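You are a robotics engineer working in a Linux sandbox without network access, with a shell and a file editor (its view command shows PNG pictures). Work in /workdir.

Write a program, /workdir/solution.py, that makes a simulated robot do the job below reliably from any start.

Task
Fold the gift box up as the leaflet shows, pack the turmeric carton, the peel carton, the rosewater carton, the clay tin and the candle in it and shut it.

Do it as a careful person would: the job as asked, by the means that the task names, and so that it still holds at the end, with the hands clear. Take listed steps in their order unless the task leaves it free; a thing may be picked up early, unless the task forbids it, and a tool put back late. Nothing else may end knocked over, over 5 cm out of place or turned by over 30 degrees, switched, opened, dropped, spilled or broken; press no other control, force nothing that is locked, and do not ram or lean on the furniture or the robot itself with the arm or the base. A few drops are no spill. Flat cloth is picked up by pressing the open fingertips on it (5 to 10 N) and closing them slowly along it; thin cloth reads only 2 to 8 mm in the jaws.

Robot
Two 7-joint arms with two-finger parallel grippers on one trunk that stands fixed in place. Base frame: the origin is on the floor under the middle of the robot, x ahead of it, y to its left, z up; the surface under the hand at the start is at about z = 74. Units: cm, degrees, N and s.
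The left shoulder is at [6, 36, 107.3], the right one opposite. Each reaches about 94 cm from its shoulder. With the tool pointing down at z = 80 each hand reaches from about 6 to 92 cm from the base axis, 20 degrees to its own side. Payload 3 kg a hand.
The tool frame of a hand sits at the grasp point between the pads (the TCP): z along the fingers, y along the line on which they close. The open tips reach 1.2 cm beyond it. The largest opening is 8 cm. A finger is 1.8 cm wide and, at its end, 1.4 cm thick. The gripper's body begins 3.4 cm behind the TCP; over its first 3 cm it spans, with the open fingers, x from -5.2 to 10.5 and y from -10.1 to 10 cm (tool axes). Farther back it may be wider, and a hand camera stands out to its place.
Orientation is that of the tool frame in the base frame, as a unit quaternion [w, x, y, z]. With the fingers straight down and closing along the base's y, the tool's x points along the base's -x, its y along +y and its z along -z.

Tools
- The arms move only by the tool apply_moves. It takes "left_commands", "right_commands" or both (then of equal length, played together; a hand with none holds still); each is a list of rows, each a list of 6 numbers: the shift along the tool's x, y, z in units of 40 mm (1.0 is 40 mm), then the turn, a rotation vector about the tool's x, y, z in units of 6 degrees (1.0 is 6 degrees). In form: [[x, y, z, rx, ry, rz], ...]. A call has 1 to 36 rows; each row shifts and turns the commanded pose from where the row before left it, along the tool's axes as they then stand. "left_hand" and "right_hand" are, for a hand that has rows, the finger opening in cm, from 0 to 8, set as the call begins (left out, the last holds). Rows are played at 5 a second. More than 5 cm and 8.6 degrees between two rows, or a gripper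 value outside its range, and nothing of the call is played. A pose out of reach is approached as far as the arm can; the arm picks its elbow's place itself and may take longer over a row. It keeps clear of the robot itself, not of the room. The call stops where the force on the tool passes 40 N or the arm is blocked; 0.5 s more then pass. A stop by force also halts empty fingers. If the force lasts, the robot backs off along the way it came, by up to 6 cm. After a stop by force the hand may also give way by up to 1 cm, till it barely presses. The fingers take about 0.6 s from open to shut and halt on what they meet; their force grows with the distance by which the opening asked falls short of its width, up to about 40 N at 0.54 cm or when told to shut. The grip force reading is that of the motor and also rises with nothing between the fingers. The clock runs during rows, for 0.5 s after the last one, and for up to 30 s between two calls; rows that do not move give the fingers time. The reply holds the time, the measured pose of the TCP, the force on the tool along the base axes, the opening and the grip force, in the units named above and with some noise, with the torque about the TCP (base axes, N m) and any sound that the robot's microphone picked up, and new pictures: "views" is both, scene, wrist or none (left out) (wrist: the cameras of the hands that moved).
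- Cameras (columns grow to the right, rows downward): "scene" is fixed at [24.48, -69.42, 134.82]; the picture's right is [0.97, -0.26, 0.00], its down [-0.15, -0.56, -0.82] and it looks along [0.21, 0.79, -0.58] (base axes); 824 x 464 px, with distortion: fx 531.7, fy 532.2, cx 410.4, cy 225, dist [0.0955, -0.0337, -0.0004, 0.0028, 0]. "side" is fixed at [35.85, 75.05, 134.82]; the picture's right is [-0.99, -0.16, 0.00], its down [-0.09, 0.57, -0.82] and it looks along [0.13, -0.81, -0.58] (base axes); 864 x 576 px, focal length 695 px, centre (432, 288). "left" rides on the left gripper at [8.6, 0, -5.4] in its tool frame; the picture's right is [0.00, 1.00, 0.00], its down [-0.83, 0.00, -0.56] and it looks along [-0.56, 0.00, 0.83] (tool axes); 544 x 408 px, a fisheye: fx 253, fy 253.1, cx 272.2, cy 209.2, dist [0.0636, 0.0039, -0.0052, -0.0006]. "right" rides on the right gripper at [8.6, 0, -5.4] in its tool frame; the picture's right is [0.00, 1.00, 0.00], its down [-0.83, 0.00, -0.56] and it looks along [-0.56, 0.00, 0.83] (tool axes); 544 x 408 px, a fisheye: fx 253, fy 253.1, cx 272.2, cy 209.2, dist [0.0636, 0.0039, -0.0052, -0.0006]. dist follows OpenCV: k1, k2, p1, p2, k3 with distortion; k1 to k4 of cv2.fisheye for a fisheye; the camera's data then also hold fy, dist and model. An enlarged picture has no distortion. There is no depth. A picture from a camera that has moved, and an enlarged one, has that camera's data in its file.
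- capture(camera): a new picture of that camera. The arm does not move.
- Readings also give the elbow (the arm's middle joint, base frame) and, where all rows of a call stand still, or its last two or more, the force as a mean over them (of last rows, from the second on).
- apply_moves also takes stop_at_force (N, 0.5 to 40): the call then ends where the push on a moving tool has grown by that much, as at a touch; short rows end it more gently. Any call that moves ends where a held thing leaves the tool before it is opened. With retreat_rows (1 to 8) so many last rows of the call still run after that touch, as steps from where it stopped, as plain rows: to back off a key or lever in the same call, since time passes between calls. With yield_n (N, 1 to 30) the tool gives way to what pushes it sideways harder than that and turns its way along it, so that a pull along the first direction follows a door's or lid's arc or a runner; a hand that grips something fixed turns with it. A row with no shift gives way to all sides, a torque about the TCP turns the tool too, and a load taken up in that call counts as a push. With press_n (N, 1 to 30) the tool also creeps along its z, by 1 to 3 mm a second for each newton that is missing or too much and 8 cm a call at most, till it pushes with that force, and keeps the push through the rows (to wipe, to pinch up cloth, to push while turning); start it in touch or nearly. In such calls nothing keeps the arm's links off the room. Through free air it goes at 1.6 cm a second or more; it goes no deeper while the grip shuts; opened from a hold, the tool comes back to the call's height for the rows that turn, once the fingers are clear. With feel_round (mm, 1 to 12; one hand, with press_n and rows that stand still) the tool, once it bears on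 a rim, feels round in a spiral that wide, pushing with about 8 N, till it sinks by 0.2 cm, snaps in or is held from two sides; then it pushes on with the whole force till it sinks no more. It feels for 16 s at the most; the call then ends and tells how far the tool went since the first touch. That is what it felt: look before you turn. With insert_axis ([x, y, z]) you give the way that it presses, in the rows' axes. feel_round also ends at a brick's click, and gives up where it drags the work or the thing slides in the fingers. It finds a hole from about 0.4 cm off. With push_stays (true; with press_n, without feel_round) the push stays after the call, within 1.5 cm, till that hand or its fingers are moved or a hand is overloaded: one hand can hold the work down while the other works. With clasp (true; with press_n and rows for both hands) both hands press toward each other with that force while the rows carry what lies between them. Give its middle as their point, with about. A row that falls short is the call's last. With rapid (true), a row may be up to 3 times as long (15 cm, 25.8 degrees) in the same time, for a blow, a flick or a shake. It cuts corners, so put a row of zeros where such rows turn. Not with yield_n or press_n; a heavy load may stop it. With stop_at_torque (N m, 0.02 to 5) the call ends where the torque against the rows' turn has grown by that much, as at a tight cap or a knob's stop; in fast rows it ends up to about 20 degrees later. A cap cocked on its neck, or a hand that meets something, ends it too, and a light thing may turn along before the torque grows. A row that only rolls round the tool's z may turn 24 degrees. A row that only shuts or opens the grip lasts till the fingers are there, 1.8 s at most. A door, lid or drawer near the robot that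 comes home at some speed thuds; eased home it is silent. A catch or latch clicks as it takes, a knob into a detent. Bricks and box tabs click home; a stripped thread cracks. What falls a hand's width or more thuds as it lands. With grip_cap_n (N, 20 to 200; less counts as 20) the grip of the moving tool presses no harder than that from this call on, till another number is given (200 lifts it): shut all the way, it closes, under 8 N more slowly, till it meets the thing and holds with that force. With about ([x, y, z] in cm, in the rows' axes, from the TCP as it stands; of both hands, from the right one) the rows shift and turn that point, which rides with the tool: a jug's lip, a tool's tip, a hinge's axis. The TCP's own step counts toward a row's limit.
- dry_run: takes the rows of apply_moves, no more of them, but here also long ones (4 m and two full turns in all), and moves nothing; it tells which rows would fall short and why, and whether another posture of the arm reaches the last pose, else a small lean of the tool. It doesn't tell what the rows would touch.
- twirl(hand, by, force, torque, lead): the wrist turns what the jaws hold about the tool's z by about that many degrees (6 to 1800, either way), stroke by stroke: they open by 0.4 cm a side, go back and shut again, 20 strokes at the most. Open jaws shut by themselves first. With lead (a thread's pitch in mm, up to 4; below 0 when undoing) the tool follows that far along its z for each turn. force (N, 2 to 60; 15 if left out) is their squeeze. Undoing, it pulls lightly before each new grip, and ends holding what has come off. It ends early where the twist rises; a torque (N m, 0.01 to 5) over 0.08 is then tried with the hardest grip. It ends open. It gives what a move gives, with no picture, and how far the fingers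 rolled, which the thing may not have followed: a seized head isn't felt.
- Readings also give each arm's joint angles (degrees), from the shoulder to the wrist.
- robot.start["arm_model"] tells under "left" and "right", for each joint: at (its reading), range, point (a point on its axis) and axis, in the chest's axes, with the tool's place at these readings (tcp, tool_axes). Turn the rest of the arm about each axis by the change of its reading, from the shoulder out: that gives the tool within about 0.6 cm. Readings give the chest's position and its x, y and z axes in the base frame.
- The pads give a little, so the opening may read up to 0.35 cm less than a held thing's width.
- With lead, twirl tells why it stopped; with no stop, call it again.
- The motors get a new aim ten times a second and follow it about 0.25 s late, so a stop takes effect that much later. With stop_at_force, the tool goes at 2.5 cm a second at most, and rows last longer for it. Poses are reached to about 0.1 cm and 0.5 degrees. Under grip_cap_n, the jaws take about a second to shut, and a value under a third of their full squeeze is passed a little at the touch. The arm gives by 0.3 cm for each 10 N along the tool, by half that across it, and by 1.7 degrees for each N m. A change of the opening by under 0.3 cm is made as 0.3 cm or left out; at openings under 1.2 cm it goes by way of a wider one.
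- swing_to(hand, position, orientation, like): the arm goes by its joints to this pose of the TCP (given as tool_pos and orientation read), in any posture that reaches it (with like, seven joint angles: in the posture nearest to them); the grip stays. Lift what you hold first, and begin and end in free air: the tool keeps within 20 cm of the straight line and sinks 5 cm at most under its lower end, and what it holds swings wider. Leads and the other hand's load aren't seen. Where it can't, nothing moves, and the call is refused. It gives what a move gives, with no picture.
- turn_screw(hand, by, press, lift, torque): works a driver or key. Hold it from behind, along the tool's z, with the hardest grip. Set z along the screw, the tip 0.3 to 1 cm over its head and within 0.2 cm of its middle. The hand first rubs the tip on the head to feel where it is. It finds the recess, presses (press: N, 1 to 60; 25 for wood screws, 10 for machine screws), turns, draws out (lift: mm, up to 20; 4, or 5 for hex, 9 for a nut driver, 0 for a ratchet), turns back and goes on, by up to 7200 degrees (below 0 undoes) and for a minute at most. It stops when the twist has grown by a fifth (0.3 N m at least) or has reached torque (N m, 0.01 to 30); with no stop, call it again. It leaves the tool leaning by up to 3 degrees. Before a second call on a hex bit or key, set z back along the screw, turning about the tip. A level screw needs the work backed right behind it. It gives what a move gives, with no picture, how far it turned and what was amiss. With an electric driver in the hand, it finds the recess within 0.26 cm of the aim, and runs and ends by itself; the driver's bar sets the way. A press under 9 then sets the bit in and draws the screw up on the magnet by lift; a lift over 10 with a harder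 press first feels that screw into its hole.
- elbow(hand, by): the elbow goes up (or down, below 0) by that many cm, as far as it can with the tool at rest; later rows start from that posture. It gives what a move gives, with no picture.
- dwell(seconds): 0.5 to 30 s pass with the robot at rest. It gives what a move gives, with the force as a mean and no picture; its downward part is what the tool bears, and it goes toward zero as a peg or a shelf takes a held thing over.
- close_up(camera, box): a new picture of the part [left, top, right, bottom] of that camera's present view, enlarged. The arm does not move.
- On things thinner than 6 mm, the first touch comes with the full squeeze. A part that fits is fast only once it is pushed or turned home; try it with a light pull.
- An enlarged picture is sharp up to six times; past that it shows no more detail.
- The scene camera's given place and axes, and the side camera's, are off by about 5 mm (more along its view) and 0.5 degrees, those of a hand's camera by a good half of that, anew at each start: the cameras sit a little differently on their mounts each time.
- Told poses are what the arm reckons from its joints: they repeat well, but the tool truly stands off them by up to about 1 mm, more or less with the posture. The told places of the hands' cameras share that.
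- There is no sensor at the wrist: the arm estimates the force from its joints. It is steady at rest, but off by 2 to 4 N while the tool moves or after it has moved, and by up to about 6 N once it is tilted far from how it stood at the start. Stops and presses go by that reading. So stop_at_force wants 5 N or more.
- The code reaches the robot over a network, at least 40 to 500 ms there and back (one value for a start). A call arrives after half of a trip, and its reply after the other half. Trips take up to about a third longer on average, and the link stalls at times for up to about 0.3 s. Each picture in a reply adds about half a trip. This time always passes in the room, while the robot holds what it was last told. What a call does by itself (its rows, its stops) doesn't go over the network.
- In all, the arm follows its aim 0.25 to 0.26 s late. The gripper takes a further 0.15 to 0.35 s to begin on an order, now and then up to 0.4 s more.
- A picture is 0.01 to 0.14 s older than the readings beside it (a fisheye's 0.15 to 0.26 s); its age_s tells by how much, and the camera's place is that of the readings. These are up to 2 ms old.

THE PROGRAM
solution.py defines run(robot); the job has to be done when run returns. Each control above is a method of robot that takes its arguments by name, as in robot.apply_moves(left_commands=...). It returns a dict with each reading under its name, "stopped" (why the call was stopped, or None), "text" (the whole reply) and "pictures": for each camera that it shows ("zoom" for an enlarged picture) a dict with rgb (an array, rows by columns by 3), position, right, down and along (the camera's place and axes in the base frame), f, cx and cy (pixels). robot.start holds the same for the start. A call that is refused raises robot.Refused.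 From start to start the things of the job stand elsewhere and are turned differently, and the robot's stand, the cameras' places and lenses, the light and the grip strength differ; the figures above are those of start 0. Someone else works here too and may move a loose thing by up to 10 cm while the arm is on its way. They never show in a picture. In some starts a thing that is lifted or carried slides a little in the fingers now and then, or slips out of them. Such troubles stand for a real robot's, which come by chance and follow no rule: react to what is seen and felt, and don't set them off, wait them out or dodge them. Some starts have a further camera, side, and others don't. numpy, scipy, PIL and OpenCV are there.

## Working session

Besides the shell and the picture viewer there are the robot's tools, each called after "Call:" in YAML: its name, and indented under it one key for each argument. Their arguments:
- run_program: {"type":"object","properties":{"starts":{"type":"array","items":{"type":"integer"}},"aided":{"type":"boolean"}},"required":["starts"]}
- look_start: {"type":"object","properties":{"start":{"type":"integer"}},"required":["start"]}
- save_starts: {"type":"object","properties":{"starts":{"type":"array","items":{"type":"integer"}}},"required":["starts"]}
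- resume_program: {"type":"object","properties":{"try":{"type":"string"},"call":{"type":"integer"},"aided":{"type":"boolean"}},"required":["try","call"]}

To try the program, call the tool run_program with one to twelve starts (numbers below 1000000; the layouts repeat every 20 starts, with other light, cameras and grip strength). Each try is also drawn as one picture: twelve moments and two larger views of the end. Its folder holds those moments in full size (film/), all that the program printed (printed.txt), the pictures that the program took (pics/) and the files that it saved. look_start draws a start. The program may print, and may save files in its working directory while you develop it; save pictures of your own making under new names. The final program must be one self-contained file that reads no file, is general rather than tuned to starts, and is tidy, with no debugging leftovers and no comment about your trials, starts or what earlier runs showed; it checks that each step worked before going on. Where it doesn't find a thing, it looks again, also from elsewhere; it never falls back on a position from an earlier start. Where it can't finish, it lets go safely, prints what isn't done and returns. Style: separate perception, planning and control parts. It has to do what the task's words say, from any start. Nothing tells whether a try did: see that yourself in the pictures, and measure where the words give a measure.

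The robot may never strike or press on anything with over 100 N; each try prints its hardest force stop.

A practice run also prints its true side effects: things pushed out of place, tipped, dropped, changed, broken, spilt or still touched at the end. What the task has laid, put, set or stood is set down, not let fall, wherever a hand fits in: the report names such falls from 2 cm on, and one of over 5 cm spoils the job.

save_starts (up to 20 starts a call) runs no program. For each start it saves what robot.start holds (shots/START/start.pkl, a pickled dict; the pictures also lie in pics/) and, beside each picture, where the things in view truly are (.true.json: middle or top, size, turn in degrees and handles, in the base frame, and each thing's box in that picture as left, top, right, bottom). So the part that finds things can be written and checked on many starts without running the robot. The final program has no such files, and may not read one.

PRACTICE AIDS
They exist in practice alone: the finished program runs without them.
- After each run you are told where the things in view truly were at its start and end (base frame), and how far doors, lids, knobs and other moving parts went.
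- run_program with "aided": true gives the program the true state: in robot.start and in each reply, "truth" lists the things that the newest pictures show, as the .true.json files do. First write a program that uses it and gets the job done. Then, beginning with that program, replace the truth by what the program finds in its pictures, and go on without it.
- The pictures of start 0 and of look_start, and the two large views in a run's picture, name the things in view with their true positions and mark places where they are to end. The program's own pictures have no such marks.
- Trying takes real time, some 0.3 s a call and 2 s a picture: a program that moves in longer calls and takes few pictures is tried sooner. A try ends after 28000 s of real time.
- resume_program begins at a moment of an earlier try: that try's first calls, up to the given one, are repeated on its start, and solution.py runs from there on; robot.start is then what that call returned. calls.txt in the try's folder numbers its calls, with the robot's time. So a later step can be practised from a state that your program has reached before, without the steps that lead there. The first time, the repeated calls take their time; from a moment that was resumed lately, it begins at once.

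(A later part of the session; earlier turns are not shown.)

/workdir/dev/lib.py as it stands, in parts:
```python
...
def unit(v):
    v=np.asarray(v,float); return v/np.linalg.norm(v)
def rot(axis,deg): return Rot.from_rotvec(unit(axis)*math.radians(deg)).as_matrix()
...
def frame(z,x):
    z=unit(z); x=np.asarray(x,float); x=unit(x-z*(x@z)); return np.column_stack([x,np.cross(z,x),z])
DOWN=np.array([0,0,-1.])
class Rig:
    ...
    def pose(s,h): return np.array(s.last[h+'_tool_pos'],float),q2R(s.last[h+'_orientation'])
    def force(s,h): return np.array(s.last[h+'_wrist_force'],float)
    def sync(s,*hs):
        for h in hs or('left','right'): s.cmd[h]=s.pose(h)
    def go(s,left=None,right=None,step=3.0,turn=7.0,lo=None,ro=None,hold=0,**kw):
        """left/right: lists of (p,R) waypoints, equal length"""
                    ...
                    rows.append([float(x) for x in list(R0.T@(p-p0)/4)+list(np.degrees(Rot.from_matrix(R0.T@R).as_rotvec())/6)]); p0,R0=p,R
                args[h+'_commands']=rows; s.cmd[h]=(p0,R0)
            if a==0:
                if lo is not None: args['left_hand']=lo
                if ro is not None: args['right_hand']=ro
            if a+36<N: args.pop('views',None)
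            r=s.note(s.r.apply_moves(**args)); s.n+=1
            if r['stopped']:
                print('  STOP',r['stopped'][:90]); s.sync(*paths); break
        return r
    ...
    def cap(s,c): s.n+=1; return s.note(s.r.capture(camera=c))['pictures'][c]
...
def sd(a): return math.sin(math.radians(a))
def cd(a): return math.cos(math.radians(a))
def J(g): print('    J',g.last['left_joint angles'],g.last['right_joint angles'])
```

View /workdir/v/m1.png

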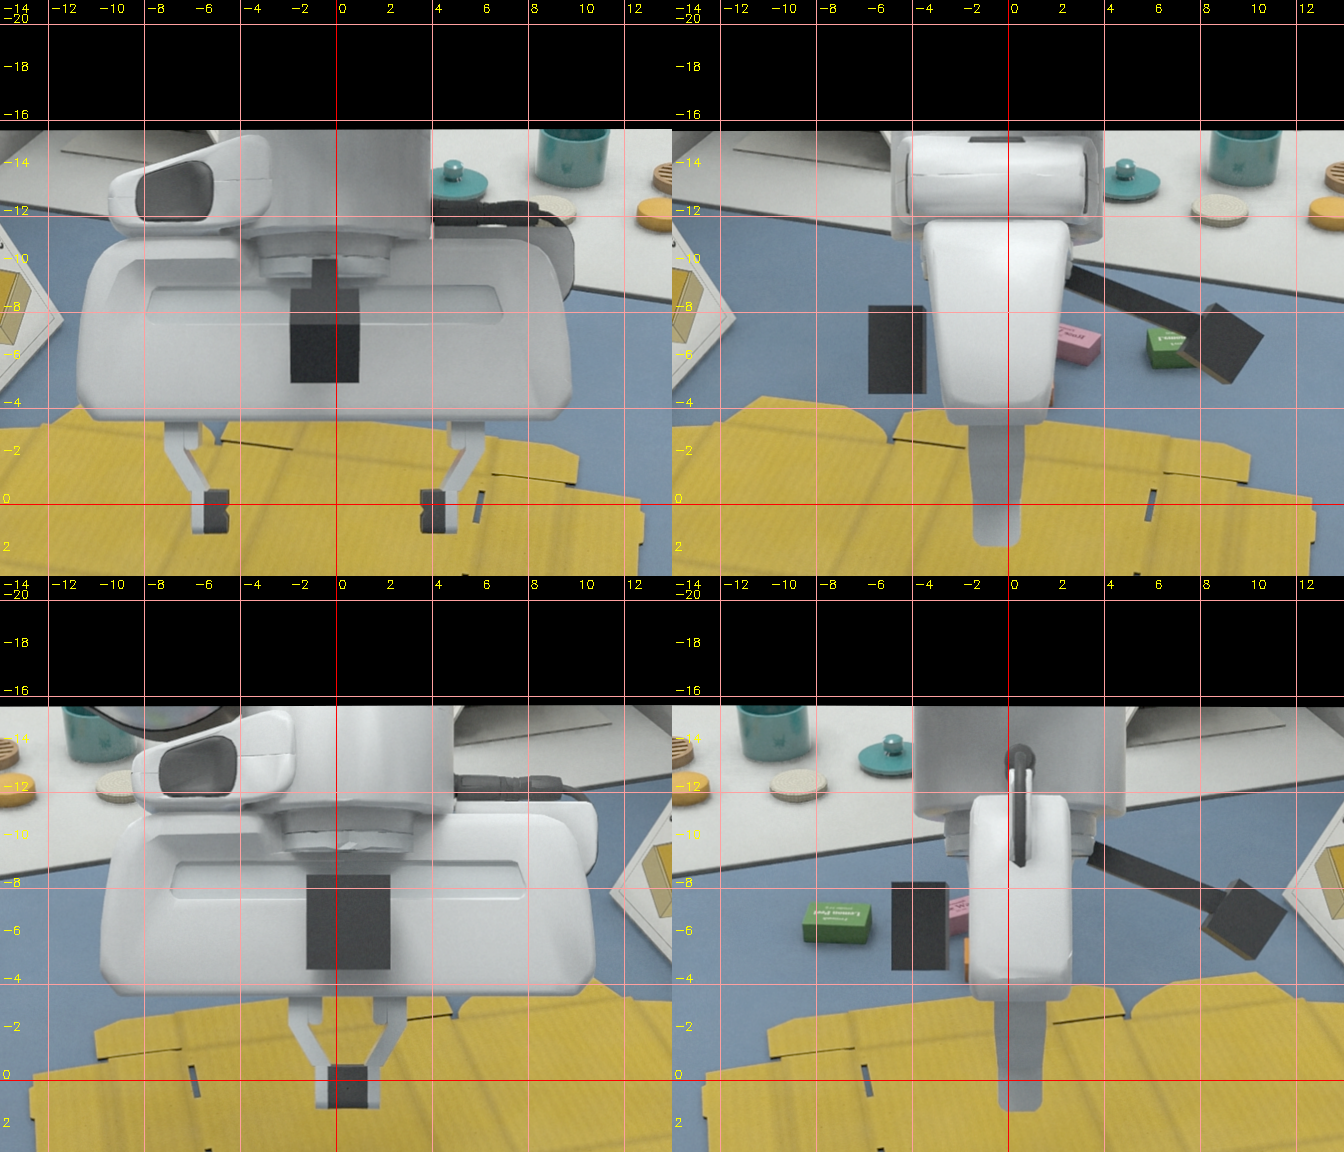

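```bash
cd /workdir && python3 - <<'EOF'
import json,glob
for s in range(20):
    d=None
    for f in sorted(glob.glob(f'shots/{s}/pics/*.true.json')):
        t=json.load(open(f)); t=t if isinstance(t,list) else t.get('things',t)
        for x in t:
            if x['name']=='gift box': d=x
    print(s,d and (d['centre'],d['size'],(d['yaw']+90+180)%360-180,d['foot_top_z']))
EOF
cat >> dev/lib.py <<'EOF'

# ---------------------------------------------------------------- box frame with v toward the robot's left
HAND={1:'left',-1:'right'}
UP=np.array([0,0,1.]); U=np.array([1.,0,0]); V=np.array([0,1.,0])
class BF:
    def __init__(s,c,deg,z=74.0):
        s.o=np.array([c[0],c[1],z]); s.deg=deg; s.m=1 if cd(deg)>0 else -1
        s.R=rot([0,0,1],deg)@np.diag([1,s.m,1])
    def P(s,p): return s.o+s.R@np.array(p,float)
    def inv(s,p): return s.R.T@(np.array(p)-s.o)
    def at(s,p,z,y,cam,off=(0,0,1.2)):
        """tool point off (along camera side, along y, along z) at box point p"""
        z=unit(z); y=np.asarray(y,float); y=unit(y-z*(y@z)); x=np.cross(y,z)
        if x@np.asarray(cam,float)<0: x=-x
        t=np.asarray(p,float)-off[0]*x-off[1]*y-off[2]*z
        return s.P(t),frame(s.R@z,s.R@x)
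def lean(d,deg):
    """tool axis pointing down with the wrist leaning toward d"""
    return -UP*cd(deg)-unit(d)*sd(deg)
def tbox(g):
    t=g.truth['gift box']; return BF(t['centre'],t['yaw']+90)
def psi(h,R):
    """camera heading: 0 toward the robot, 90 outward, 180 away"""
    sw=Rot.align_vectors([DOWN],[R[:,2]])[0].as_matrix(); x=sw@R[:,0]; s=1 if h=='left' else -1
    return (math.degrees(math.atan2(s*x[1],-x[0]))+90)%360-90
def blend(h,Ra,Rb,t):
    s=1 if h=='left' else -1
    a=psi(h,Ra)*(1-t)+psi(h,Rb)*t; z=unit(Ra[:,2]*(1-t)+Rb[:,2]*t)
    R0=frame(DOWN,[-cd(a),s*sd(a),0])
    return Rot.align_vectors([z],[DOWN])[0].as_matrix()@R0
def route(g,h,goal,z=86):
    p0,R0=g.cmd[h]; p1,R1=goal
    a=p0.copy(); a[2]=max(z,a[2]); b=p1.copy(); b[2]=max(z,b[2])
    n=max(1,math.ceil(abs(psi(h,R0)-psi(h,R1))/24))
    return [(a,R0)]+[(a+(b-a)*k/n,blend(h,R0,R1,k/n)) for k in range(1,n+1)]+[goal]
def mv(g,h,path,op=None,**kw):
    if op is not None: kw['lo' if h=='left' else 'ro']=op
    return g.go(**{h:path},**kw)
def travel(g,h,goal,op=None,z=86,**kw): return mv(g,h,route(g,h,goal,z),op,step=4,turn=8.2,**kw)
def park(g,B,s,op=None):
    h=HAND[s]; p,R=g.cmd[h]; q=B.inv(p)
    travel(g,h,(B.P((q[0]*.5,s*24,14)),R),op)
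def st(g,B,tag,*hs):
    out=f"[{g.n} {g.last['time_s']:.0f}s] {tag}:"
    f=lambda a,n=1:'('+' '.join(f'{x:.{n}f}' for x in a)+')'
    for h in hs:
        p,R=g.pose(h); e=B.R.T@(p-g.cmd[h][0]); ea=math.degrees(Rot.from_matrix(R.T@g.cmd[h][1]).magnitude())
        out+=f" {h[0].upper()} t{f(B.inv(p+R[:,2]*1.2),2)} e{f(e,2)}{ea:.0f} F{f(B.R.T@g.force(h))} o{g.last[h+'_opening']}"
    ab=lambda n:''.join(w[0] for w in n.split()) if ' ' in n else n
    out+=' | '+' '.join(f"{ab(n)}={g.truth[n]['now']:.0f}" for n in sorted(g.fresh) if 'now' in g.truth[n] and abs(g.truth[n]['now'])>0.6)
    if 'gift box' in g.fresh: t=g.truth['gift box']; out+=f" | box{f(B.inv(t['centre']))} y{(t['yaw']+90-B.deg+180)%360-180:.0f} t{t['tilt']}"
    snd=[l for l in g.last['text'].split('\n') if not l.startswith(('time_s','left_','right_','chest','left joints','right joints','stopped in','pictures')) and l.strip()]
    print(out,snd if snd else '')
EOF
cat > dev/steps.py <<'EOF'

def hold(g,B,s,p,z,y,cam,op=0,off=(0,0,1.2),depth=.9):
    h=HAND[s]; P=lambda d:B.at((p[0],p[1],.35+d),z,y,cam,off)
    travel(g,h,P(2),op); mv(g,h,[P(0),P(-depth)],step=.5,hold=1)
def edge_lift(g,B,s,c,o,w,upto=47,cam=None,tilt=15):
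    h=HAND[s]; c=np.array(c,float); o=np.array(o,float)
    T=lambda r,z,tl=2.4:B.at(c+o*r+UP*z,lean(o,tl),o,cam,(0,4,1.2))
    travel(g,h,T(w+.5,1.5),8); mv(g,h,[T(w+.5,-.03),T(w-.15,-.03)],step=.25,hold=1); st(g,B,'edge',h)
    path=[T(w-.15-.4*min(z,1)-z*z/(2.9*w),z) for z in np.arange(.1,.42*w,.1)]
    mv(g,h,path); st(g,B,'lift',h)
    path=[T((w-.3)*cd(a)-.1,(w-.1)*sd(a),2.4+(tilt-2.4)*(a-22)/(upto-22)) for a in np.linspace(26,upto,14)]
    mv(g,h,path); st(g,B,'lifted',h)
    mv(g,h,[T(w+1,w*sd(upto)-.1,tilt)],step=.5); st(g,B,'off',h)
def push_over(g,B,s,c,o,w,a0,a1,cam,tl=10,r=3.6):
    h=HAND[s]; c=np.array(c,float); o=np.array(o,float); k=1 if o@np.array(cam)>0 else -1
    X=lambda x,z:B.at(c+o*x+UP*z,lean(o,tl),np.cross(o,UP),cam,(-.9*k,0,1.2))
    travel(g,h,X(w*cd(a0)+1,max(.4,w*sd(a0)-1)),0)
    path=[X(w*cd(a)-.1,max(.4,w*sd(a)-1)) for a in np.arange(a0,75,5)]+[X(r*cd(a)+.15*sd(a),.15+r*sd(a)-.15*cd(a)) for a in np.linspace(80,a1,int((a1-80)/5)+1)]
    mv(g,h,path,step=.8); st(g,B,'over',h)
    mv(g,h,path[::-1][:int((a1-65)/5):2]+[X(w*cd(55)+.5,w)],step=1.2); st(g,B,'off',h)
def sides(g,B):
    for s in(-1,1):
        hold(g,B,-s,(0,-s*5.5),lean(-s*V,12),U,-s*V); st(g,B,'hold',HAND[-s])
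        edge_lift(g,B,s,(0,s*8.15,0),s*V,4.85,cam=-B.m*U)
        push_over(g,B,s,(0,s*8.15,0),s*V,4.85,20,140,s*V)
        park(g,B,s)
def ear(g,B,s,e,side=77,shut=0.6):
    """e=-1 front, +1 back"""
    h=HAND[s]; L=5.87 if e<0 else 5.4
    d=np.array([0,s*cd(side),sd(side)]); n=np.array([0,-s*sd(side),cd(side)]); c=np.array([e*7.06,s*8.15,.15])+d*1.7
    E=lambda x,y:B.at(c+e*U*x+n*y,-d,n,e*U,(0,4,1.2))
    travel(g,h,E(4.2,-3.2),8)
    path=[E(4.2,-1.5),E(4.2,0),E(3.9,1.2),E(3.2,2.4),E(2.2,3.2),E(1,3.5),E(-.5,3.6),E(-2,3.8),E(-3,4.1)]
    for i in range(0,9,3): mv(g,h,path[i:i+3],step=.5); st(g,B,f'ear{i}',h)
    mv(g,h,[path[-1]],shut,hold=5,grip_cap_n=20); st(g,B,'pinch',h)
    mv(g,h,[path[-1]],8,hold=2); st(g,B,'open',h)
    p,R=path[-1]; mv(g,h,[(p-R[:,2]*5,R)],step=1); st(g,B,'up',h)
EOF
cat > dev/e11.py <<'EOF'
def run(robot):
    g=Rig(robot); B=BF((45.15,-0.75),-6)
    park(g,B,-1); sides(g,B)
    g.cap('scene'); st(g,B,'sides')
EOF
cat > mk.sh <<'EOF'
#!/bin/bash
cd /workdir; cat dev/lib.py dev/steps.py "$@" > solution.py; python3 -m py_compile solution.py
EOF
./mk.sh dev/e11.py
```

```text
0 ([40.2, -0.8, 74.1], [16.3, 14.8, 0.3], 18.0, [74.0, 74.3])
1 ([37.3, 1.0, 74.1], [16.3, 14.8, 0.3], -16.0, [74.0, 74.3])
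2 ([51.6, -3.4, 74.1], [16.3, 14.8, 0.3], -168.0, [74.0, 74.3])
3 ([45.1, -0.8, 74.1], [16.3, 14.8, 0.3], -6.0, [74.0, 74.3])
4 ([41.0, -0.3, 74.1], [16.3, 14.8, 0.3], -13.0, [74.0, 74.3])
5 ([45.4, -1.7, 74.1], [16.3, 14.8, 0.3], 8.0, [74.0, 74.3])
6 ([43.6, -4.9, 74.1], [16.3, 14.8, 0.3], -20.0, [74.0, 74.3])
7 ([43.2, -10.7, 74.1], [16.3, 14.8, 0.3], -5.0, [74.0, 74.3])
8 ([55.3, -5.7, 74.1], [16.3, 14.8, 0.3], 168.0, [74.0, 74.3])
9 ([44.7, -3.8, 74.1], [16.3, 14.8, 0.3], -12.0, [74.0, 74.3])
10 ([44.2, -1.8, 74.1], [16.3, 14.8, 0.3], -16.0, [74.0, 74.3])
11 ([46.8, 5.5, 74.1], [16.3, 14.8, 0.3], 6.0, [74.0, 74.3])
12 ([42.3, -9.1, 74.1], [16.3, 14.8, 0.3], 0.0, [74.0, 74.3])
13 ([40.2, -2.3, 74.1], [16.3, 14.8, 0.3], 12.0, [74.0, 74.3])
14 ([39.2, -3.4, 74.1], [16.3, 14.8, 0.3], -14.0, [74.0, 74.3])
15 ([54.1, 1.0, 74.1], [16.3, 14.8, 0.3], 169.0, [74.0, 74.3])
16 ([41.1, 9.4, 74.1], [16.3, 14.8, 0.3], -12.0, [74.0, 74.3])
17 ([43.4, 4.7, 74.1], [16.3, 14.8, 0.3], -34.0, [74.0, 74.3])
18 ([47.5, 2.9, 74.1], [16.3, 14.8, 0.3], -34.0, [74.0, 74.3])
19 ([38.5, -4.2, 74.1], [16.3, 14.8, 0.3], 17.0, [74.0, 74.3])
```

Call:
run_program:
  starts: [3]
  aided: true

```text
start 3: the program ran to its end; ended at 76 s after 24 calls; force stops 0; side effects: kit box is still touched; picture: runs/015_start3/film.png
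truly, at the start (base frame, cm): gift box middle [45.1, -0.8, 74.1], turned -96.0 degrees; turmeric carton middle [51.7, 15.2, 74.9], turned -16.0 degrees; gift box inside top [45.3, -0.8, 74.3], turned -96.0 degrees; peel carton middle [40.9, 24.1, 74.9], turned 159.0 degrees; rosewater carton middle [50.3, 22.2, 74.9], turned 11.0 degrees; clay tin middle [43.6, -24.2, 74.8], turned 99.0 degrees; candle middle [56.2, -21.9, 74.8], turned -135.0 degrees; gift box left side middle [46.2, 9.8, 74.1], turned to -0.0 degrees (shut 90.0, open 0.0); gift box left front ear middle [36.3, 10.7, 74.1], turned to -0.0 degrees (shut 90.0, open 0.0); gift box left back ear middle [55.9, 8.8, 74.1], turned to 0.0 degrees (shut 90.0, open 0.0); gift box right back ear middle [53.8, -12.2, 74.1], turned to 0.0 degrees (shut 90.0, open 0.0); gift box right side middle [44.1, -11.3, 74.1], turned to -0.0 degrees (shut 90.0, open 0.0); gift box right lid wing middle [63.5, -12.2, 74.1], turned to 0.0 degrees (shut 90.0, open 0.0); gift box right front ear middle [34.2, -10.3, 74.1], turned to -0.0 degrees (shut 90.0, open 0.0); gift box left lid wing middle [65.4, 6.8, 74.1], turned to 0.0 degrees (shut 90.0, open 0.0); gift box front wall middle [35.4, 0.2, 74.1], turned to -0.0 degrees (shut 90.0, open 0.0)
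truly, at the end (base frame, cm): gift box middle [45.4, -0.7, 74.1], turned -96.0 degrees; turmeric carton middle [51.7, 15.2, 74.9], turned -16.0 degrees; gift box inside top [45.6, -0.7, 74.3], turned -96.0 degrees; peel carton middle [40.9, 24.1, 74.9], turned 159.0 degrees; rosewater carton middle [50.3, 22.2, 74.9], turned 11.0 degrees; clay tin middle [43.6, -24.2, 74.8], turned 99.0 degrees; candle middle [56.2, -21.9, 74.8], turned -135.0 degrees; gift box right side middle [44.3, -11.2, 74.4], turned to 7.1 degrees (shut 90.0, open 0.0); gift box right back ear middle [54.0, -12.2, 74.4], turned to 0.0 degrees (shut 90.0, open 0.0); gift box right front ear middle [34.4, -10.2, 74.4], turned to 0.0 degrees (shut 90.0, open 0.0); gift box front wall middle [35.6, 0.3, 74.2], turned to 0.0 degrees (shut 90.0, open 0.0); gift box back wall middle [55.2, -1.7, 74.1], turned to 0.0 degrees (shut 90.0, open 0.0); gift box wall top middle [32.9, 0.6, 74.2], turned to -0.0 degrees (shut 90.0, open 0.0); gift box inner wall middle [30.2, 0.9, 74.2], turned to -0.0 degrees (shut 90.0, open 0.0); gift box left side middle [46.5, 9.8, 74.4], turned to 6.7 degrees (shut 90.0, open 0.0); gift box left back ear middle [56.2, 8.8, 74.4], turned to 0.0 degrees (shut 90.0, open 0.0)
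truly, parts that move: gift box left side turns from 90 (shut) to 0 (open) degrees: -0 at the start, -0 to 22.7 on the way, 6.7 at the end; gift box left front ear turns from 90 (shut) to 0 (open) degrees: -0 at the start, -0 to -0 on the way, 0 at the end; gift box left back ear turns from 90 (shut) to 0 (open) degrees: 0 at the start, 0 to 0 on the way, 0 at the end; gift box right back ear turns from 90 (shut) to 0 (open) degrees: 0 at the start, 0 to 0 on the way, 0 at the end; gift box right side turns from 90 (shut) to 0 (open) degrees: -0 at the start, -0 to 22.1 on the way, 7.1 at the end; gift box right lid wing turns from 90 (shut) to 0 (open) degrees: 0 at the start, 0 to 0 on the way, 0 at the end; gift box right front ear turns from 90 (shut) to 0 (open) degrees: -0 at the start, -0 to -0 on the way, 0 at the end; gift box left lid wing turns from 90 (shut) to 0 (open) degrees: 0 at the start, 0 to 0 on the way, 0 at the end
[3 9s] hold: L t(-0.01 5.52 0.46) e(-0.01 0.02 1.01)0 F(-7.7 1.9 26.2) o0.0 |  | box(0.1 -0.0 0.1) y0 t0 
[5 14s] edge: R t(0.00 -8.97 0.24) e(0.00 -0.11 0.10)0 F(3.0 -3.8 3.9) o7.99 |  | box(0.1 -0.0 0.1) y0 t0 
[6 19s] lift: R t(-0.00 -8.54 2.04) e(-0.00 -0.37 -0.13)0 F(1.6 -8.6 -0.3) o7.99 | rs=22 | box(0.0 0.1 0.1) y0 t0 
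[7 22s] lifted: R t(-0.02 -7.36 4.54) e(-0.02 -0.06 0.03)0 F(-0.2 0.9 1.5) o7.99 | rs=7 | box(0.0 0.1 0.1) y0 t0 
[8 24s] off: R t(0.00 -10.16 4.54) e(0.00 -0.02 0.06)0 F(2.4 0.1 0.9) o7.99 | rs=7 | box(0.1 0.1 0.1) y0 t0 
[10 34s] over: R t(0.04 -6.44 2.40) e(0.05 -0.07 -0.02)0 F(0.8 -1.7 1.9) o0.0 | rs=7 | box(0.1 0.1 0.1) y0 t0 
[11 37s] off: R t(-0.03 -12.38 4.72) e(-0.03 -0.07 0.02)0 F(0.5 -1.2 1.2) o0.0 | rs=7 | box(0.1 0.1 0.1) y0 t0 
[14 43s] hold: R t(0.03 -5.50 0.50) e(0.02 0.00 1.05)0 F(-3.1 -5.2 29.0) o0.0 | rs=7 | box(0.1 0.1 0.1) y0 t0 
[16 51s] edge: L t(-0.06 8.98 0.19) e(-0.06 0.12 0.05)0 F(-1.0 5.3 2.2) o7.99 | rs=7 | box(0.1 0.1 0.1) y0 t0 
[17 55s] lift: L t(-0.01 8.59 2.07) e(-0.01 0.41 -0.10)0 F(-1.1 8.6 -1.3) o7.99 | ls=23 rs=7 | box(0.1 0.1 0.1) y0 t0 
[18 59s] lifted: L t(-0.05 7.28 4.56) e(-0.05 -0.01 0.05)0 F(-0.4 -0.1 -0.2) o7.95 | ls=7 rs=7 | box(0.1 0.1 0.1) y0 t0 
[19 61s] off: L t(-0.05 10.19 4.57) e(-0.05 0.05 0.09)0 F(-0.8 0.9 -0.5) o7.95 | ls=7 rs=7 | box(0.1 0.1 0.1) y0 t0 
[21 71s] over: L t(-0.08 6.42 2.42) e(-0.08 0.04 -0.00)0 F(0.5 0.8 0.8) o0.0 | ls=7 rs=7 | box(0.2 0.1 0.1) y0 t0 
[22 73s] off: L t(-0.01 12.30 4.76) e(-0.02 -0.02 0.06)0 F(-1.0 -1.5 -1.1) o0.0 | ls=7 rs=7 | box(0.2 0.1 0.1) y0 t0 
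[24 75s] sides: | ls=7 rs=7 | box(0.2 0.1 0.1) y0 t0
```

```bash
cd /workdir && cat >> dev/steps.py <<'EOF'
def plough(g,B,s,c,o,w,a0,a1,cam,tl=10,r=3.6,pre=.25,log=False):
    h=HAND[s]; c=np.array(c,float); o=np.array(o,float); k=1 if o@np.array(cam)>0 else -1
    X=lambda x,z:B.at(c+o*x+UP*z,lean(o,tl),np.cross(o,UP),cam,(-.9*k,0,1.2))
    z0=1.8*sd(tl)
    travel(g,h,X(w+.6,z0+1.5),0); mv(g,h,[X(w+.6,z0),X(w*cd(a0)-pre*.6,z0)],step=.3); st(g,B,'at',h)
    path=[]
    for a in np.arange(a0+2,75,2.5):
        lag=np.interp(a,[a0,a0+8,35,75],[w*sd(a0)-z0,w*sd(a0)-z0+.15,1.0,1.1])
        path.append(X(w*cd(a)+.15*sd(a)-lag*math.tan(math.radians(tl))-pre,.15+w*sd(a)-.15*cd(a)-lag))
    path+=[X(r*cd(a)+.15*sd(a),.15+r*sd(a)-.15*cd(a)) for a in np.linspace(80,a1,int((a1-80)/5)+1)]
    if log:
        for i in range(0,len(path),4): mv(g,h,path[i:i+4],step=.8,hold=2); st(g,B,'over',h)
    else: mv(g,h,path,step=.8); st(g,B,'over',h)
    mv(g,h,path[::-1][:int((a1-65)/5):2]+[X(w*cd(55)+.5,w)],step=1.2); st(g,B,'off',h)
EOF
cat > dev/e12.py <<'EOF'
def run(robot):
    g=Rig(robot); B=BF((45.35,-0.68),-6); s=1
    plough(g,B,s,(0,s*8.15,0),s*V,4.85,7,138,s*V,log=True)
    park(g,B,s); s=-1
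    hold(g,B,-s,(0,-s*5.3),lean(-s*V,12),U,-s*V); st(g,B,'hold',HAND[-s])
EOF
./mk.sh dev/e12.py; tail -3 runs/015_start3/calls.txt | cut -c1-200
```

```text
22 73.4 s apply_moves
23 75.3 s apply_moves
24 75.5 s capture
```

```bash
cd /workdir && python3 - <<'EOF'
s=open('dev/lib.py').read()
s=s.replace("def travel(g,h,goal,op=None,z=86,**kw): return mv(g,h,route(g,h,goal,z),op,step=4,turn=8.2,**kw)",
"""def travel(g,h,goal,op=None,z=86,**kw):
    r=mv(g,h,route(g,h,goal,z),op,step=4,turn=8.2,**kw)
    e=np.linalg.norm(g.pose(h)[0]-goal[0])
    if e>.25:
        print('  travel err',h,round(e,2),g.pose(h)[0]-goal[0]); J(g); g.sync(h); r=mv(g,h,[goal])
        e=np.linalg.norm(g.pose(h)[0]-goal[0])
        if e>.25: print('  still',round(e,2))
    return r""")
open('dev/lib.py','w').write(s)
EOF
cat > dev/e12.py <<'EOF'
def run(robot):
    g=Rig(robot); B=BF((45.35,-0.68),-6); s=1
    plough(g,B,s,(0,s*8.15,0),s*V,4.85,7,138,s*V,log=True)
    park(g,B,-1); s=-1
    hold(g,B,-s,(0,-s*5.3),lean(-s*V,12),U,-s*V); st(g,B,'hold',HAND[-s])
    plough(g,B,s,(0,s*8.15,0),s*V,4.85,7,138,s*V)
    g.cap('scene'); st(g,B,'sides')
EOF
./mk.sh dev/e12.py
```

```text
(no output)
```

Call:
resume_program:
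  try: "015_start3"
  call: 24
  aided: true

```text
start 3: the program ran to its end; ended at 125 s after 23 calls; force stops 1, the hardest at 40 N; side effects: kit box is still touched; picture: runs/016_start3/film.png
truly, at the start (base frame, cm): gift box middle [45.1, -0.8, 74.1], turned -96.0 degrees; turmeric carton middle [51.7, 15.2, 74.9], turned -16.0 degrees; gift box inside top [45.3, -0.8, 74.3], turned -96.0 degrees; peel carton middle [40.9, 24.1, 74.9], turned 159.0 degrees; rosewater carton middle [50.3, 22.2, 74.9], turned 11.0 degrees; clay tin middle [43.6, -24.2, 74.8], turned 99.0 degrees; candle middle [56.2, -21.9, 74.8], turned -135.0 degrees; gift box left side middle [46.2, 9.8, 74.1], turned to -0.0 degrees (shut 90.0, open 0.0); gift box left front ear middle [36.3, 10.7, 74.1], turned to -0.0 degrees (shut 90.0, open 0.0); gift box left back ear middle [55.9, 8.8, 74.1], turned to 0.0 degrees (shut 90.0, open 0.0); gift box right back ear middle [53.8, -12.2, 74.1], turned to 0.0 degrees (shut 90.0, open 0.0); gift box right side middle [44.1, -11.3, 74.1], turned to -0.0 degrees (shut 90.0, open 0.0); gift box right lid wing middle [63.5, -12.2, 74.1], turned to 0.0 degrees (shut 90.0, open 0.0); gift box right front ear middle [34.2, -10.3, 74.1], turned to -0.0 degrees (shut 90.0, open 0.0); gift box left lid wing middle [65.4, 6.8, 74.1], turned to 0.0 degrees (shut 90.0, open 0.0); gift box front wall middle [35.4, 0.2, 74.1], turned to -0.0 degrees (shut 90.0, open 0.0)
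truly, at the end (base frame, cm): gift box middle [46.0, 2.8, 74.1], turned -97.0 degrees; turmeric carton middle [51.7, 15.2, 74.9], turned -16.0 degrees; gift box inside top [46.2, 2.8, 74.3], turned -97.0 degrees; peel carton middle [40.9, 24.1, 74.9], turned 159.0 degrees; rosewater carton middle [50.3, 22.2, 74.9], turned 11.0 degrees; clay tin middle [43.6, -24.2, 74.8], turned 99.0 degrees; candle middle [56.2, -21.9, 74.8], turned -135.0 degrees; gift box left side middle [47.1, 11.7, 76.4], turned to 69.9 degrees (shut 90.0, open 0.0); gift box right side middle [44.7, -7.6, 74.8], turned to 16.6 degrees (shut 90.0, open 0.0); gift box front wall middle [36.2, 4.0, 74.2], turned to 0.2 degrees (shut 90.0, open 0.0); gift box back wall middle [55.7, 1.6, 74.1], turned to 0.0 degrees (shut 90.0, open 0.0); gift box left front ear middle [37.2, 13.0, 76.4], turned to -1.2 degrees (shut 90.0, open 0.0); gift box left back ear middle [56.8, 10.6, 76.4], turned to -1.2 degrees (shut 90.0, open 0.0); gift box right back ear middle [54.4, -8.8, 74.8], turned to -0.0 degrees (shut 90.0, open 0.0); gift box right front ear middle [34.8, -6.4, 74.8], turned to -0.0 degrees (shut 90.0, open 0.0); gift box wall top middle [33.5, 4.3, 74.2], turned to -0.0 degrees (shut 90.0, open 0.0)
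truly, parts that move: gift box left side turns from 90 (shut) to 0 (open) degrees: -0 at the start, -0 to 135.4 on the way, 69.9 at the end; gift box left front ear turns from 90 (shut) to 0 (open) degrees: -0 at the start, -2 to -0 on the way, -1.2 at the end; gift box left back ear turns from 90 (shut) to 0 (open) degrees: 0 at the start, -1.9 to 0 on the way, -1.2 at the end; gift box right back ear turns from 90 (shut) to 0 (open) degrees: 0 at the start, 0 to 0 on the way, -0 at the end; gift box right side turns from 90 (shut) to 0 (open) degrees: -0 at the start, -0 to 22.1 on the way, 16.6 at the end; gift box right lid wing turns from 90 (shut) to 0 (open) degrees: 0 at the start, 0 to 0 on the way, 0 at the end; gift box right front ear turns from 90 (shut) to 0 (open) degrees: -0 at the start, -0 to -0 on the way, -0 at the end; gift box left lid wing turns from 90 (shut) to 0 (open) degrees: 0 at the start, 0 to 0 on the way, 0 at the end
[2 80s] at: L t(-0.05 13.73 0.17) e(-0.05 0.03 0.01)0 F(-2.5 3.6 1.9) o0.0 | ls=7 rs=7 | box(0.1 -0.0 0.1) y0 t0 
[3 82s] over: L t(-0.04 13.65 0.69) e(-0.03 0.25 -0.07)1 F(-2.3 8.5 -1.6) o0.0 | ls=12 rs=7 | box(0.1 -0.0 0.1) y0 t0 
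[4 84s] over: L t(0.01 13.49 1.18) e(0.02 0.43 -0.09)1 F(-1.1 13.8 -0.7) o0.0 | ls=19 rs=7 | box(0.1 -0.0 0.1) y0 t0 
[5 86s] over: L t(-0.00 13.03 1.75) e(0.01 0.43 -0.01)1 F(-1.7 14.2 2.1) o0.0 | ls=30 rs=7 | box(0.1 -0.1 0.1) y0 t0 
[6 87s] over: L t(0.04 12.47 2.52) e(0.05 0.41 0.14)0 F(-2.2 13.4 4.5) o0.0 | ls=42 rs=7 | box(0.1 -0.1 0.1) y0 t0 
[7 89s] over: L t(0.06 11.77 3.14) e(0.07 0.37 0.24)0 F(-3.5 13.6 9.4) o0.0 | ls=53 rs=7 | box(0.1 -0.1 0.1) y0 t0 
[8 91s] over: L t(0.02 10.72 3.31) e(0.03 0.06 0.01)0 F(0.6 3.9 0.7) o0.0 | ls=67 rs=7 | box(0.1 -0.1 0.1) y0 t0 
[9 93s] over: L t(0.02 9.89 3.49) e(0.02 0.08 -0.02)0 F(-0.4 3.8 0.3) o0.0 | ls=78 rs=7 | box(0.1 -0.1 0.1) y0 t0 
[10 95s] over: L t(0.02 8.60 3.51) e(0.03 0.11 -0.05)0 F(-0.8 6.3 0.2) o0.0 | ls=98 rs=7 | box(0.1 -0.1 0.1) y0 t0 
[11 97s] over: L t(0.05 7.24 3.10) e(0.05 -0.01 -0.02)0 F(-0.0 4.2 1.3) o0.0 | ls=121 rs=7 | box(0.1 -0.1 0.1) y0 t0 
[12 98s] over: L t(-0.02 6.55 2.60) e(-0.02 0.09 0.08)0 F(-1.8 5.4 2.9) o0.0 | lbe=-2 lfe=-2 ls=135 rs=7 | box(0.1 -0.1 0.1) y0 t0 
[13 101s] off: L t(-0.04 12.24 4.61) e(-0.03 -0.07 -0.09)0 F(-0.3 -0.8 -1.7) o0.0 | lbe=-1 lfe=-1 ls=70 rs=7 | box(0.1 -0.1 0.1) y0 t0 
  travel err right 1.03 [-0.05 -0.04 -1.03]
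    J [9.1, 20.8, 19.7, 143.5, 11.1, 13.6, -79.0] [-90.6, 17.0, 97.6, 161.4, -16.1, 18.8, -62.0]
[17 109s] hold: L t(-0.02 5.29 0.45) e(-0.02 -0.01 1.01)0 F(-8.4 3.5 28.2) o0.0 | lbe=-1 lfe=-1 ls=70 rs=7 | box(0.1 -0.1 0.1) y0 t0 
  STOP stopped in row 8 (right hand): the force on the tool passed its limit at 40 N (the reading
[19 113s] at: R t(0.06 -14.19 0.21) e(0.00 0.00 0.00)0 F(2.0 -0.5 -0.9) o0.0 | lbe=-1 lfe=-1 ls=70 rs=7 | box(0.1 -0.1 0.1) y0 t0 ['stops so far: 1, the hardest at 40 N']
[21 122s] over: R t(0.02 -6.45 2.52) e(0.02 0.01 0.00)0 F(2.6 0.4 0.6) o0.0 | lbe=-1 lfe=-1 ls=70 rs=17 | box(0.3 3.5 0.1) y-1 t0 ['stops so far: 1, the hardest at 40 N']
[22 125s] off: R t(-0.07 -12.30 4.60) e(-0.07 0.02 -0.10)0 F(4.3 -1.1 1.5) o0.0 | lbe=-1 lfe=-1 ls=70 rs=17 | box(0.3 3.5 0.1) y-1 t0 ['stops so far: 1, the hardest at 40 N']
[23 125s] sides: | lbe=-1 lfe=-1 ls=70 rs=17 | box(0.3 3.5 0.1) y-1 t0 ['stops so far: 1, the hardest at 40 N']
```

```bash
cd /workdir && cat runs/016_start3/calls.txt | tail -12; python3 - <<'EOF'
s=open('dev/lib.py').read()
s=s.replace("print('  STOP',r['stopped'][:90]); s.sync(*paths); break","print('  STOP',r['stopped'],s.force('left'),s.force('right')); s.sync(); break")
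open('dev/lib.py','w').write(s)
EOF
cat > dev/e13.py <<'EOF'
def run(robot):
    g=Rig(robot); B=BF((45.35,-0.72),-6); s=-1; h='right'
    c=np.array((0,s*8.15,0)); o=s*V; tl=10; w=4.85; cam=o
    X=lambda x,z:B.at(c+o*x+UP*z,lean(o,tl),np.cross(o,UP),cam,(-.9,0,1.2))
    z0=1.8*sd(tl); st(g,B,'s','left','right'); J(g)
    for x,z in((.6,.6),(.6,.3),(.6,.1),(.6,0),(.3,0),(0,0),(-.18,0)):
        mv(g,h,[X(w+x,z0+z)],step=.3,hold=1); st(g,B,'s','left','right')
    J(g)
EOF
./mk.sh dev/e13.py
```

```text
36 98.3 s apply_moves
37 100.9 s apply_moves
38 103.9 s apply_moves
39 104.7 s apply_moves
40 106.8 s apply_moves
41 108.9 s apply_moves
42 111.0 s apply_moves
43 113.1 s apply_moves
44 121.0 s apply_moves
45 122.3 s apply_moves
46 124.9 s apply_moves
47 125.0 s capture
```

Call:
resume_program:
  try: "016_start3"
  call: 42
  aided: true

```text
start 3: the program ran to its end; ended at 120 s after 7 calls; force stops 2, the hardest at 40 N; side effects: kit box right side is still touched; picture: runs/017_start3/film.png
truly, at the start (base frame, cm): gift box middle [45.1, -0.8, 74.1], turned -96.0 degrees; turmeric carton middle [51.7, 15.2, 74.9], turned -16.0 degrees; gift box inside top [45.3, -0.8, 74.3], turned -96.0 degrees; peel carton middle [40.9, 24.1, 74.9], turned 159.0 degrees; rosewater carton middle [50.3, 22.2, 74.9], turned 11.0 degrees; clay tin middle [43.6, -24.2, 74.8], turned 99.0 degrees; candle middle [56.2, -21.9, 74.8], turned -135.0 degrees; gift box left side middle [46.2, 9.8, 74.1], turned to -0.0 degrees (shut 90.0, open 0.0); gift box left front ear middle [36.3, 10.7, 74.1], turned to -0.0 degrees (shut 90.0, open 0.0); gift box left back ear middle [55.9, 8.8, 74.1], turned to 0.0 degrees (shut 90.0, open 0.0); gift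 box right back ear middle [53.8, -12.2, 74.1], turned to 0.0 degrees (shut 90.0, open 0.0); gift box right side middle [44.1, -11.3, 74.1], turned to -0.0 degrees (shut 90.0, open 0.0); gift box right lid wing middle [63.5, -12.2, 74.1], turned to 0.0 degrees (shut 90.0, open 0.0); gift box right front ear middle [34.2, -10.3, 74.1], turned to -0.0 degrees (shut 90.0, open 0.0); gift box left lid wing middle [65.4, 6.8, 74.1], turned to 0.0 degrees (shut 90.0, open 0.0); gift box front wall middle [35.4, 0.2, 74.1], turned to -0.0 degrees (shut 90.0, open 0.0)
truly, at the end (base frame, cm): gift box middle [45.4, -0.7, 74.2], turned -96.0 degrees; turmeric carton middle [51.7, 15.2, 74.9], turned -16.0 degrees; gift box inside top [45.6, -0.7, 74.3], turned -96.0 degrees; peel carton middle [40.9, 24.1, 74.9], turned 159.0 degrees; rosewater carton middle [50.3, 22.2, 74.9], turned 11.0 degrees; clay tin middle [43.6, -24.2, 74.8], turned 99.0 degrees; candle middle [56.2, -21.9, 74.8], turned -135.0 degrees; gift box left side middle [46.4, 8.2, 76.4], turned to 70.5 degrees (shut 90.0, open 0.0); gift box right side middle [44.3, -11.2, 74.4], turned to 7.1 degrees (shut 90.0, open 0.0); gift box left back ear middle [56.1, 7.2, 76.4], turned to -1.3 degrees (shut 90.0, open 0.0); gift box right back ear middle [54.0, -12.2, 74.4], turned to 0.0 degrees (shut 90.0, open 0.0); gift box right front ear middle [34.4, -10.1, 74.4], turned to -0.0 degrees (shut 90.0, open 0.0); gift box left front ear middle [36.5, 9.3, 76.4], turned to -1.2 degrees (shut 90.0, open 0.0); gift box front wall middle [35.7, 0.3, 74.2], turned to 0.0 degrees (shut 90.0, open 0.0); gift box back wall middle [55.2, -1.7, 74.2], turned to -0.0 degrees (shut 90.0, open 0.0); gift box wall top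 middle [32.9, 0.6, 74.2], turned to -0.0 degrees (shut 90.0, open 0.0)
truly, parts that move: gift box left side turns from 90 (shut) to 0 (open) degrees: -0 at the start, -0 to 135.4 on the way, 70.5 at the end; gift box left front ear turns from 90 (shut) to 0 (open) degrees: -0 at the start, -2 to -0 on the way, -1.2 at the end; gift box left back ear turns from 90 (shut) to 0 (open) degrees: 0 at the start, -1.9 to 0 on the way, -1.3 at the end; gift box right back ear turns from 90 (shut) to 0 (open) degrees: 0 at the start, 0 to 0 on the way, 0 at the end; gift box right side turns from 90 (shut) to 0 (open) degrees: -0 at the start, -0 to 7.1 on the way, 7.1 at the end; gift box right lid wing turns from 90 (shut) to 0 (open) degrees: 0 at the start, 0 to 0 on the way, 0 at the end; gift box right front ear turns from 90 (shut) to 0 (open) degrees: -0 at the start, -0 to -0 on the way, -0 at the end; gift box left lid wing turns from 90 (shut) to 0 (open) degrees: 0 at the start, 0 to 0 on the way, 0 at the end
[0 111s] s: L t(-0.00 5.32 0.44) e(0.00 0.00 0.00)0 F(-9.2 4.1 29.5) o0.0 R t(-0.05 -14.51 1.69) e(0.00 0.00 0.00)0 F(2.1 -1.3 2.0) o0.0 | lbe=-1 lfe=-1 ls=70 rs=7 | box(0.1 -0.1 0.1) y0 t0 
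    J [17.6, 31.2, 18.0, 136.5, 8.5, 8.5, -71.3] [-9.8, 26.4, 27.0, 149.2, -33.1, 4.0, -36.6]
[1 113s] s: L t(0.01 5.32 0.44) e(0.01 0.00 0.00)0 F(-8.4 3.5 28.5) o0.0 R t(0.01 -14.44 0.74) e(0.01 0.05 -0.02)0 F(1.4 0.9 2.3) o0.0 | lbe=-1 lfe=-1 ls=70 rs=7 | box(0.1 -0.1 0.1) y0 t0 
[2 114s] s: L t(0.02 5.31 0.44) e(0.02 -0.01 0.00)0 F(-8.6 3.5 29.0) o0.0 R t(0.01 -14.48 0.41) e(0.02 0.01 -0.05)0 F(1.6 -1.8 1.3) o0.0 | lbe=-1 lfe=-1 ls=70 rs=7 | box(0.1 -0.1 0.1) y0 t0 
[3 115s] s: L t(0.03 5.31 0.44) e(0.03 -0.01 0.00)0 F(-8.1 3.3 28.4) o0.0 R t(-0.03 -14.47 0.23) e(-0.04 0.01 -0.03)0 F(1.4 -0.2 1.1) o0.0 | lbe=-1 lfe=-1 ls=70 rs=7 | box(0.1 -0.1 0.1) y0 t0 
[4 116s] s: L t(0.03 5.31 0.44) e(0.03 -0.01 0.00)0 F(-7.7 3.1 28.0) o0.0 R t(-0.00 -14.49 0.20) e(-0.00 -0.01 0.04)0 F(0.0 -0.2 3.6) o0.0 | lbe=-1 lfe=-1 ls=70 rs=7 | box(0.1 -0.1 0.1) y0 t0 
  STOP stopped in row 2 (right hand): the force on the tool passed its limit at 40 N (the readings are from after the stop); the commanded pose is now the measured one [-3.6  2.9 11.3] [-0.4  0.   1.1]
[5 117s] s: L t(0.05 5.33 0.48) e(0.00 0.00 0.00)0 F(-3.9 2.5 11.3) o0.0 R t(0.12 -14.29 0.20) e(0.00 0.00 0.00)0 F(-0.4 -0.0 1.1) o0.0 | lbe=-1 lfe=-1 ls=70 rs=7 | box(0.1 -0.1 0.1) y0 t0 ['stops so far: 1, the hardest at 40 N']
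  STOP stopped in row 3 (right hand): the force on the tool passed its limit at 40 N (the readings are from after the stop); the commanded pose is now the measured one [-1.1  0.5  1.5] [ 0.1 -0.1  1. ]
[6 118s] s: L t(-0.00 5.33 0.49) e(0.00 0.00 0.00)0 F(-1.1 0.4 1.5) o0.0 R t(-0.06 -13.89 0.21) e(0.00 0.00 0.00)0 F(0.1 -0.1 1.0) o0.0 | lbe=-1 lfe=-1 ls=70 rs=7 | box(0.1 -0.1 0.1) y0 t0 ['stops so far: 2, the hardest at 40 N']
[7 119s] s: L t(0.02 5.32 0.49) e(0.02 -0.01 0.00)0 F(-0.8 0.3 1.0) o0.0 R t(-0.03 -13.75 0.20) e(-0.03 -0.05 0.04)0 F(-0.0 -1.6 5.3) o0.0 | lbe=-1 lfe=-1 ls=70 rs=7 | box(0.0 0.0 0.2) y0 t0 ['stops so far: 2, the hardest at 40 N']
    J [17.4, 31.1, 18.1, 136.6, 8.4, 8.4, -71.3] [-4.3, 28.8, 22.3, 147.4, -34.3, 2.4, -34.5]
```

```bash
cd /workdir && cat > dev/steps.py <<'EOF'

def hold(g,B,s,p,z,y,cam,op=0,off=(0,0,1.2),depth=.8):
    h=HAND[s]; P=lambda d:B.at((p[0],p[1],.35+d),z,y,cam,off)
    travel(g,h,P(2),op); mv(g,h,[P(0),P(-depth)],step=.5,hold=1)
def line(a,b,step):
    a=np.array(a,float); b=np.array(b,float); n=max(1,math.ceil(np.linalg.norm(b-a)/step)); return [a+(b-a)*k/n for k in range(1,n+1)]
def edge_lift(g,B,s,c,o,w,upto=50,cam=None,tilt=14):
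    h=HAND[s]; c=np.array(c,float); o=np.array(o,float)
    T=lambda r,z,tl=2.4:B.at(c+o*r+UP*z,lean(o,tl),o,cam,(0,4,1.2))
    travel(g,h,T(w+.3,1.5),8)
    mv(g,h,[T(*q) for q in line((w+.3,1.5),(w+.3,.2),.4)+line((w+.3,.2),(w+.25,0),.1)+line((w+.25,0),(w-.15,0),.06)],hold=1); st(g,B,'edge',h)
    path=[T(w-.15-.3*min(z,1)-z*z/(2.9*w),z) for z in np.arange(.1,2.05,.1)]
    mv(g,h,path); st(g,B,'lift',h)
    path=[T(*q) for q in line((w-.7,2),(w+.2,1.9),.45)+line((w+.2,1.9),(w+.2,.15),.6)+line((w+.2,.15),(w-.15,.15),.15)]
    for a in np.arange(8,upto+.1,2):
        lag=np.interp(a,[6,upto],[.35,.6])
        path.append(T(w*cd(a)+.15*sd(a)-np.interp(a,[8,20,upto],[.2,.3,.25]),.15+w*sd(a)-.15*cd(a)-lag,2.4+(tilt-2.4)*max(0,a-15)/(upto-15)))
    mv(g,h,path); st(g,B,'lifted',h)
def push_over(g,B,s,c,o,w,a0,a1,cam,tl=10,r=3.6):
    h=HAND[s]; c=np.array(c,float); o=np.array(o,float); k=1 if o@np.array(cam)>0 else -1
    X=lambda x,z:B.at(c+o*x+UP*z,lean(o,tl),np.cross(o,UP),cam,(-.9*k,0,1.2))
    p,R=g.cmd[h]; mv(g,h,[(p+B.R@o*1.8,R)],step=.9); st(g,B,'off',h)
    travel(g,h,X(w+.7,.6),0,z=82)
    path=[X(w*cd(a)+.15*sd(a)-.25,max(.6,w*sd(a)-.9)) for a in np.arange(a0,75,5)]+[X(r*cd(a)+.15*sd(a),.15+r*sd(a)-.15*cd(a)) for a in np.linspace(80,a1,int((a1-80)/5)+1)]
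    mv(g,h,path,step=.6); st(g,B,'over',h)
    mv(g,h,path[::-1][:int((a1-65)/5):2]+[X(w*cd(55)+.5,w)],step=1.2); st(g,B,'off',h)
def side(g,B,s):
    hold(g,B,-s,(0,-s*5.5),lean(-s*V,12),U,-s*V); st(g,B,'hold',HAND[-s])
    edge_lift(g,B,s,(0,s*8.15,0),s*V,4.85,cam=-B.m*U)
    push_over(g,B,s,(0,s*8.15,0),s*V,4.85,20,141,s*V)
def ear(g,B,s,e,side=74,shut=0.6):
    """e=-1 front, +1 back"""
    h=HAND[s]; L=5.87 if e<0 else 5.4
    d=np.array([0,s*cd(side),sd(side)]); n=np.array([0,-s*sd(side),cd(side)]); c=np.array([e*7.06,s*8.15,.15])+d*1.9
    E=lambda x,y:B.at(c+e*U*x+n*y,-d,n,e*U,(0,4,1.2))
    travel(g,h,E(4.0,-3.2),8)
    path=[E(4.0,-1.8),E(4.0,-.5),E(3.8,1.0),E(3.2,2.2),E(2.2,3.0),E(1,3.3),E(-.5,3.5),E(-1.6,3.7),E(-2.6,4.0)]
    for i in range(0,9,3): mv(g,h,path[i:i+3],step=.5); st(g,B,f'ear{i}',h)
    mv(g,h,[path[-1]],shut,hold=6,grip_cap_n=20); st(g,B,'pinch',h)
    mv(g,h,[path[-1]],8,hold=2); st(g,B,'open',h)
    p,R=path[-1]; mv(g,h,[(p-R[:,2]*5,R)],step=1); st(g,B,'up',h)
EOF
cat > dev/e14.py <<'EOF'
def run(robot):
    g=Rig(robot); B=BF((45.15,-0.75),-6)
    travel(g,'right',B.at((0,-20,12),-UP,V,-U))
    side(g,B,-1); travel(g,'left',B.at((0,20,12),-UP,V,-U))
    side(g,B,1)
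    ear(g,B,1,-1)
    g.cap('scene'); st(g,B,'sides')
EOF
./mk.sh dev/e14.py
```

```text
(no output)
```

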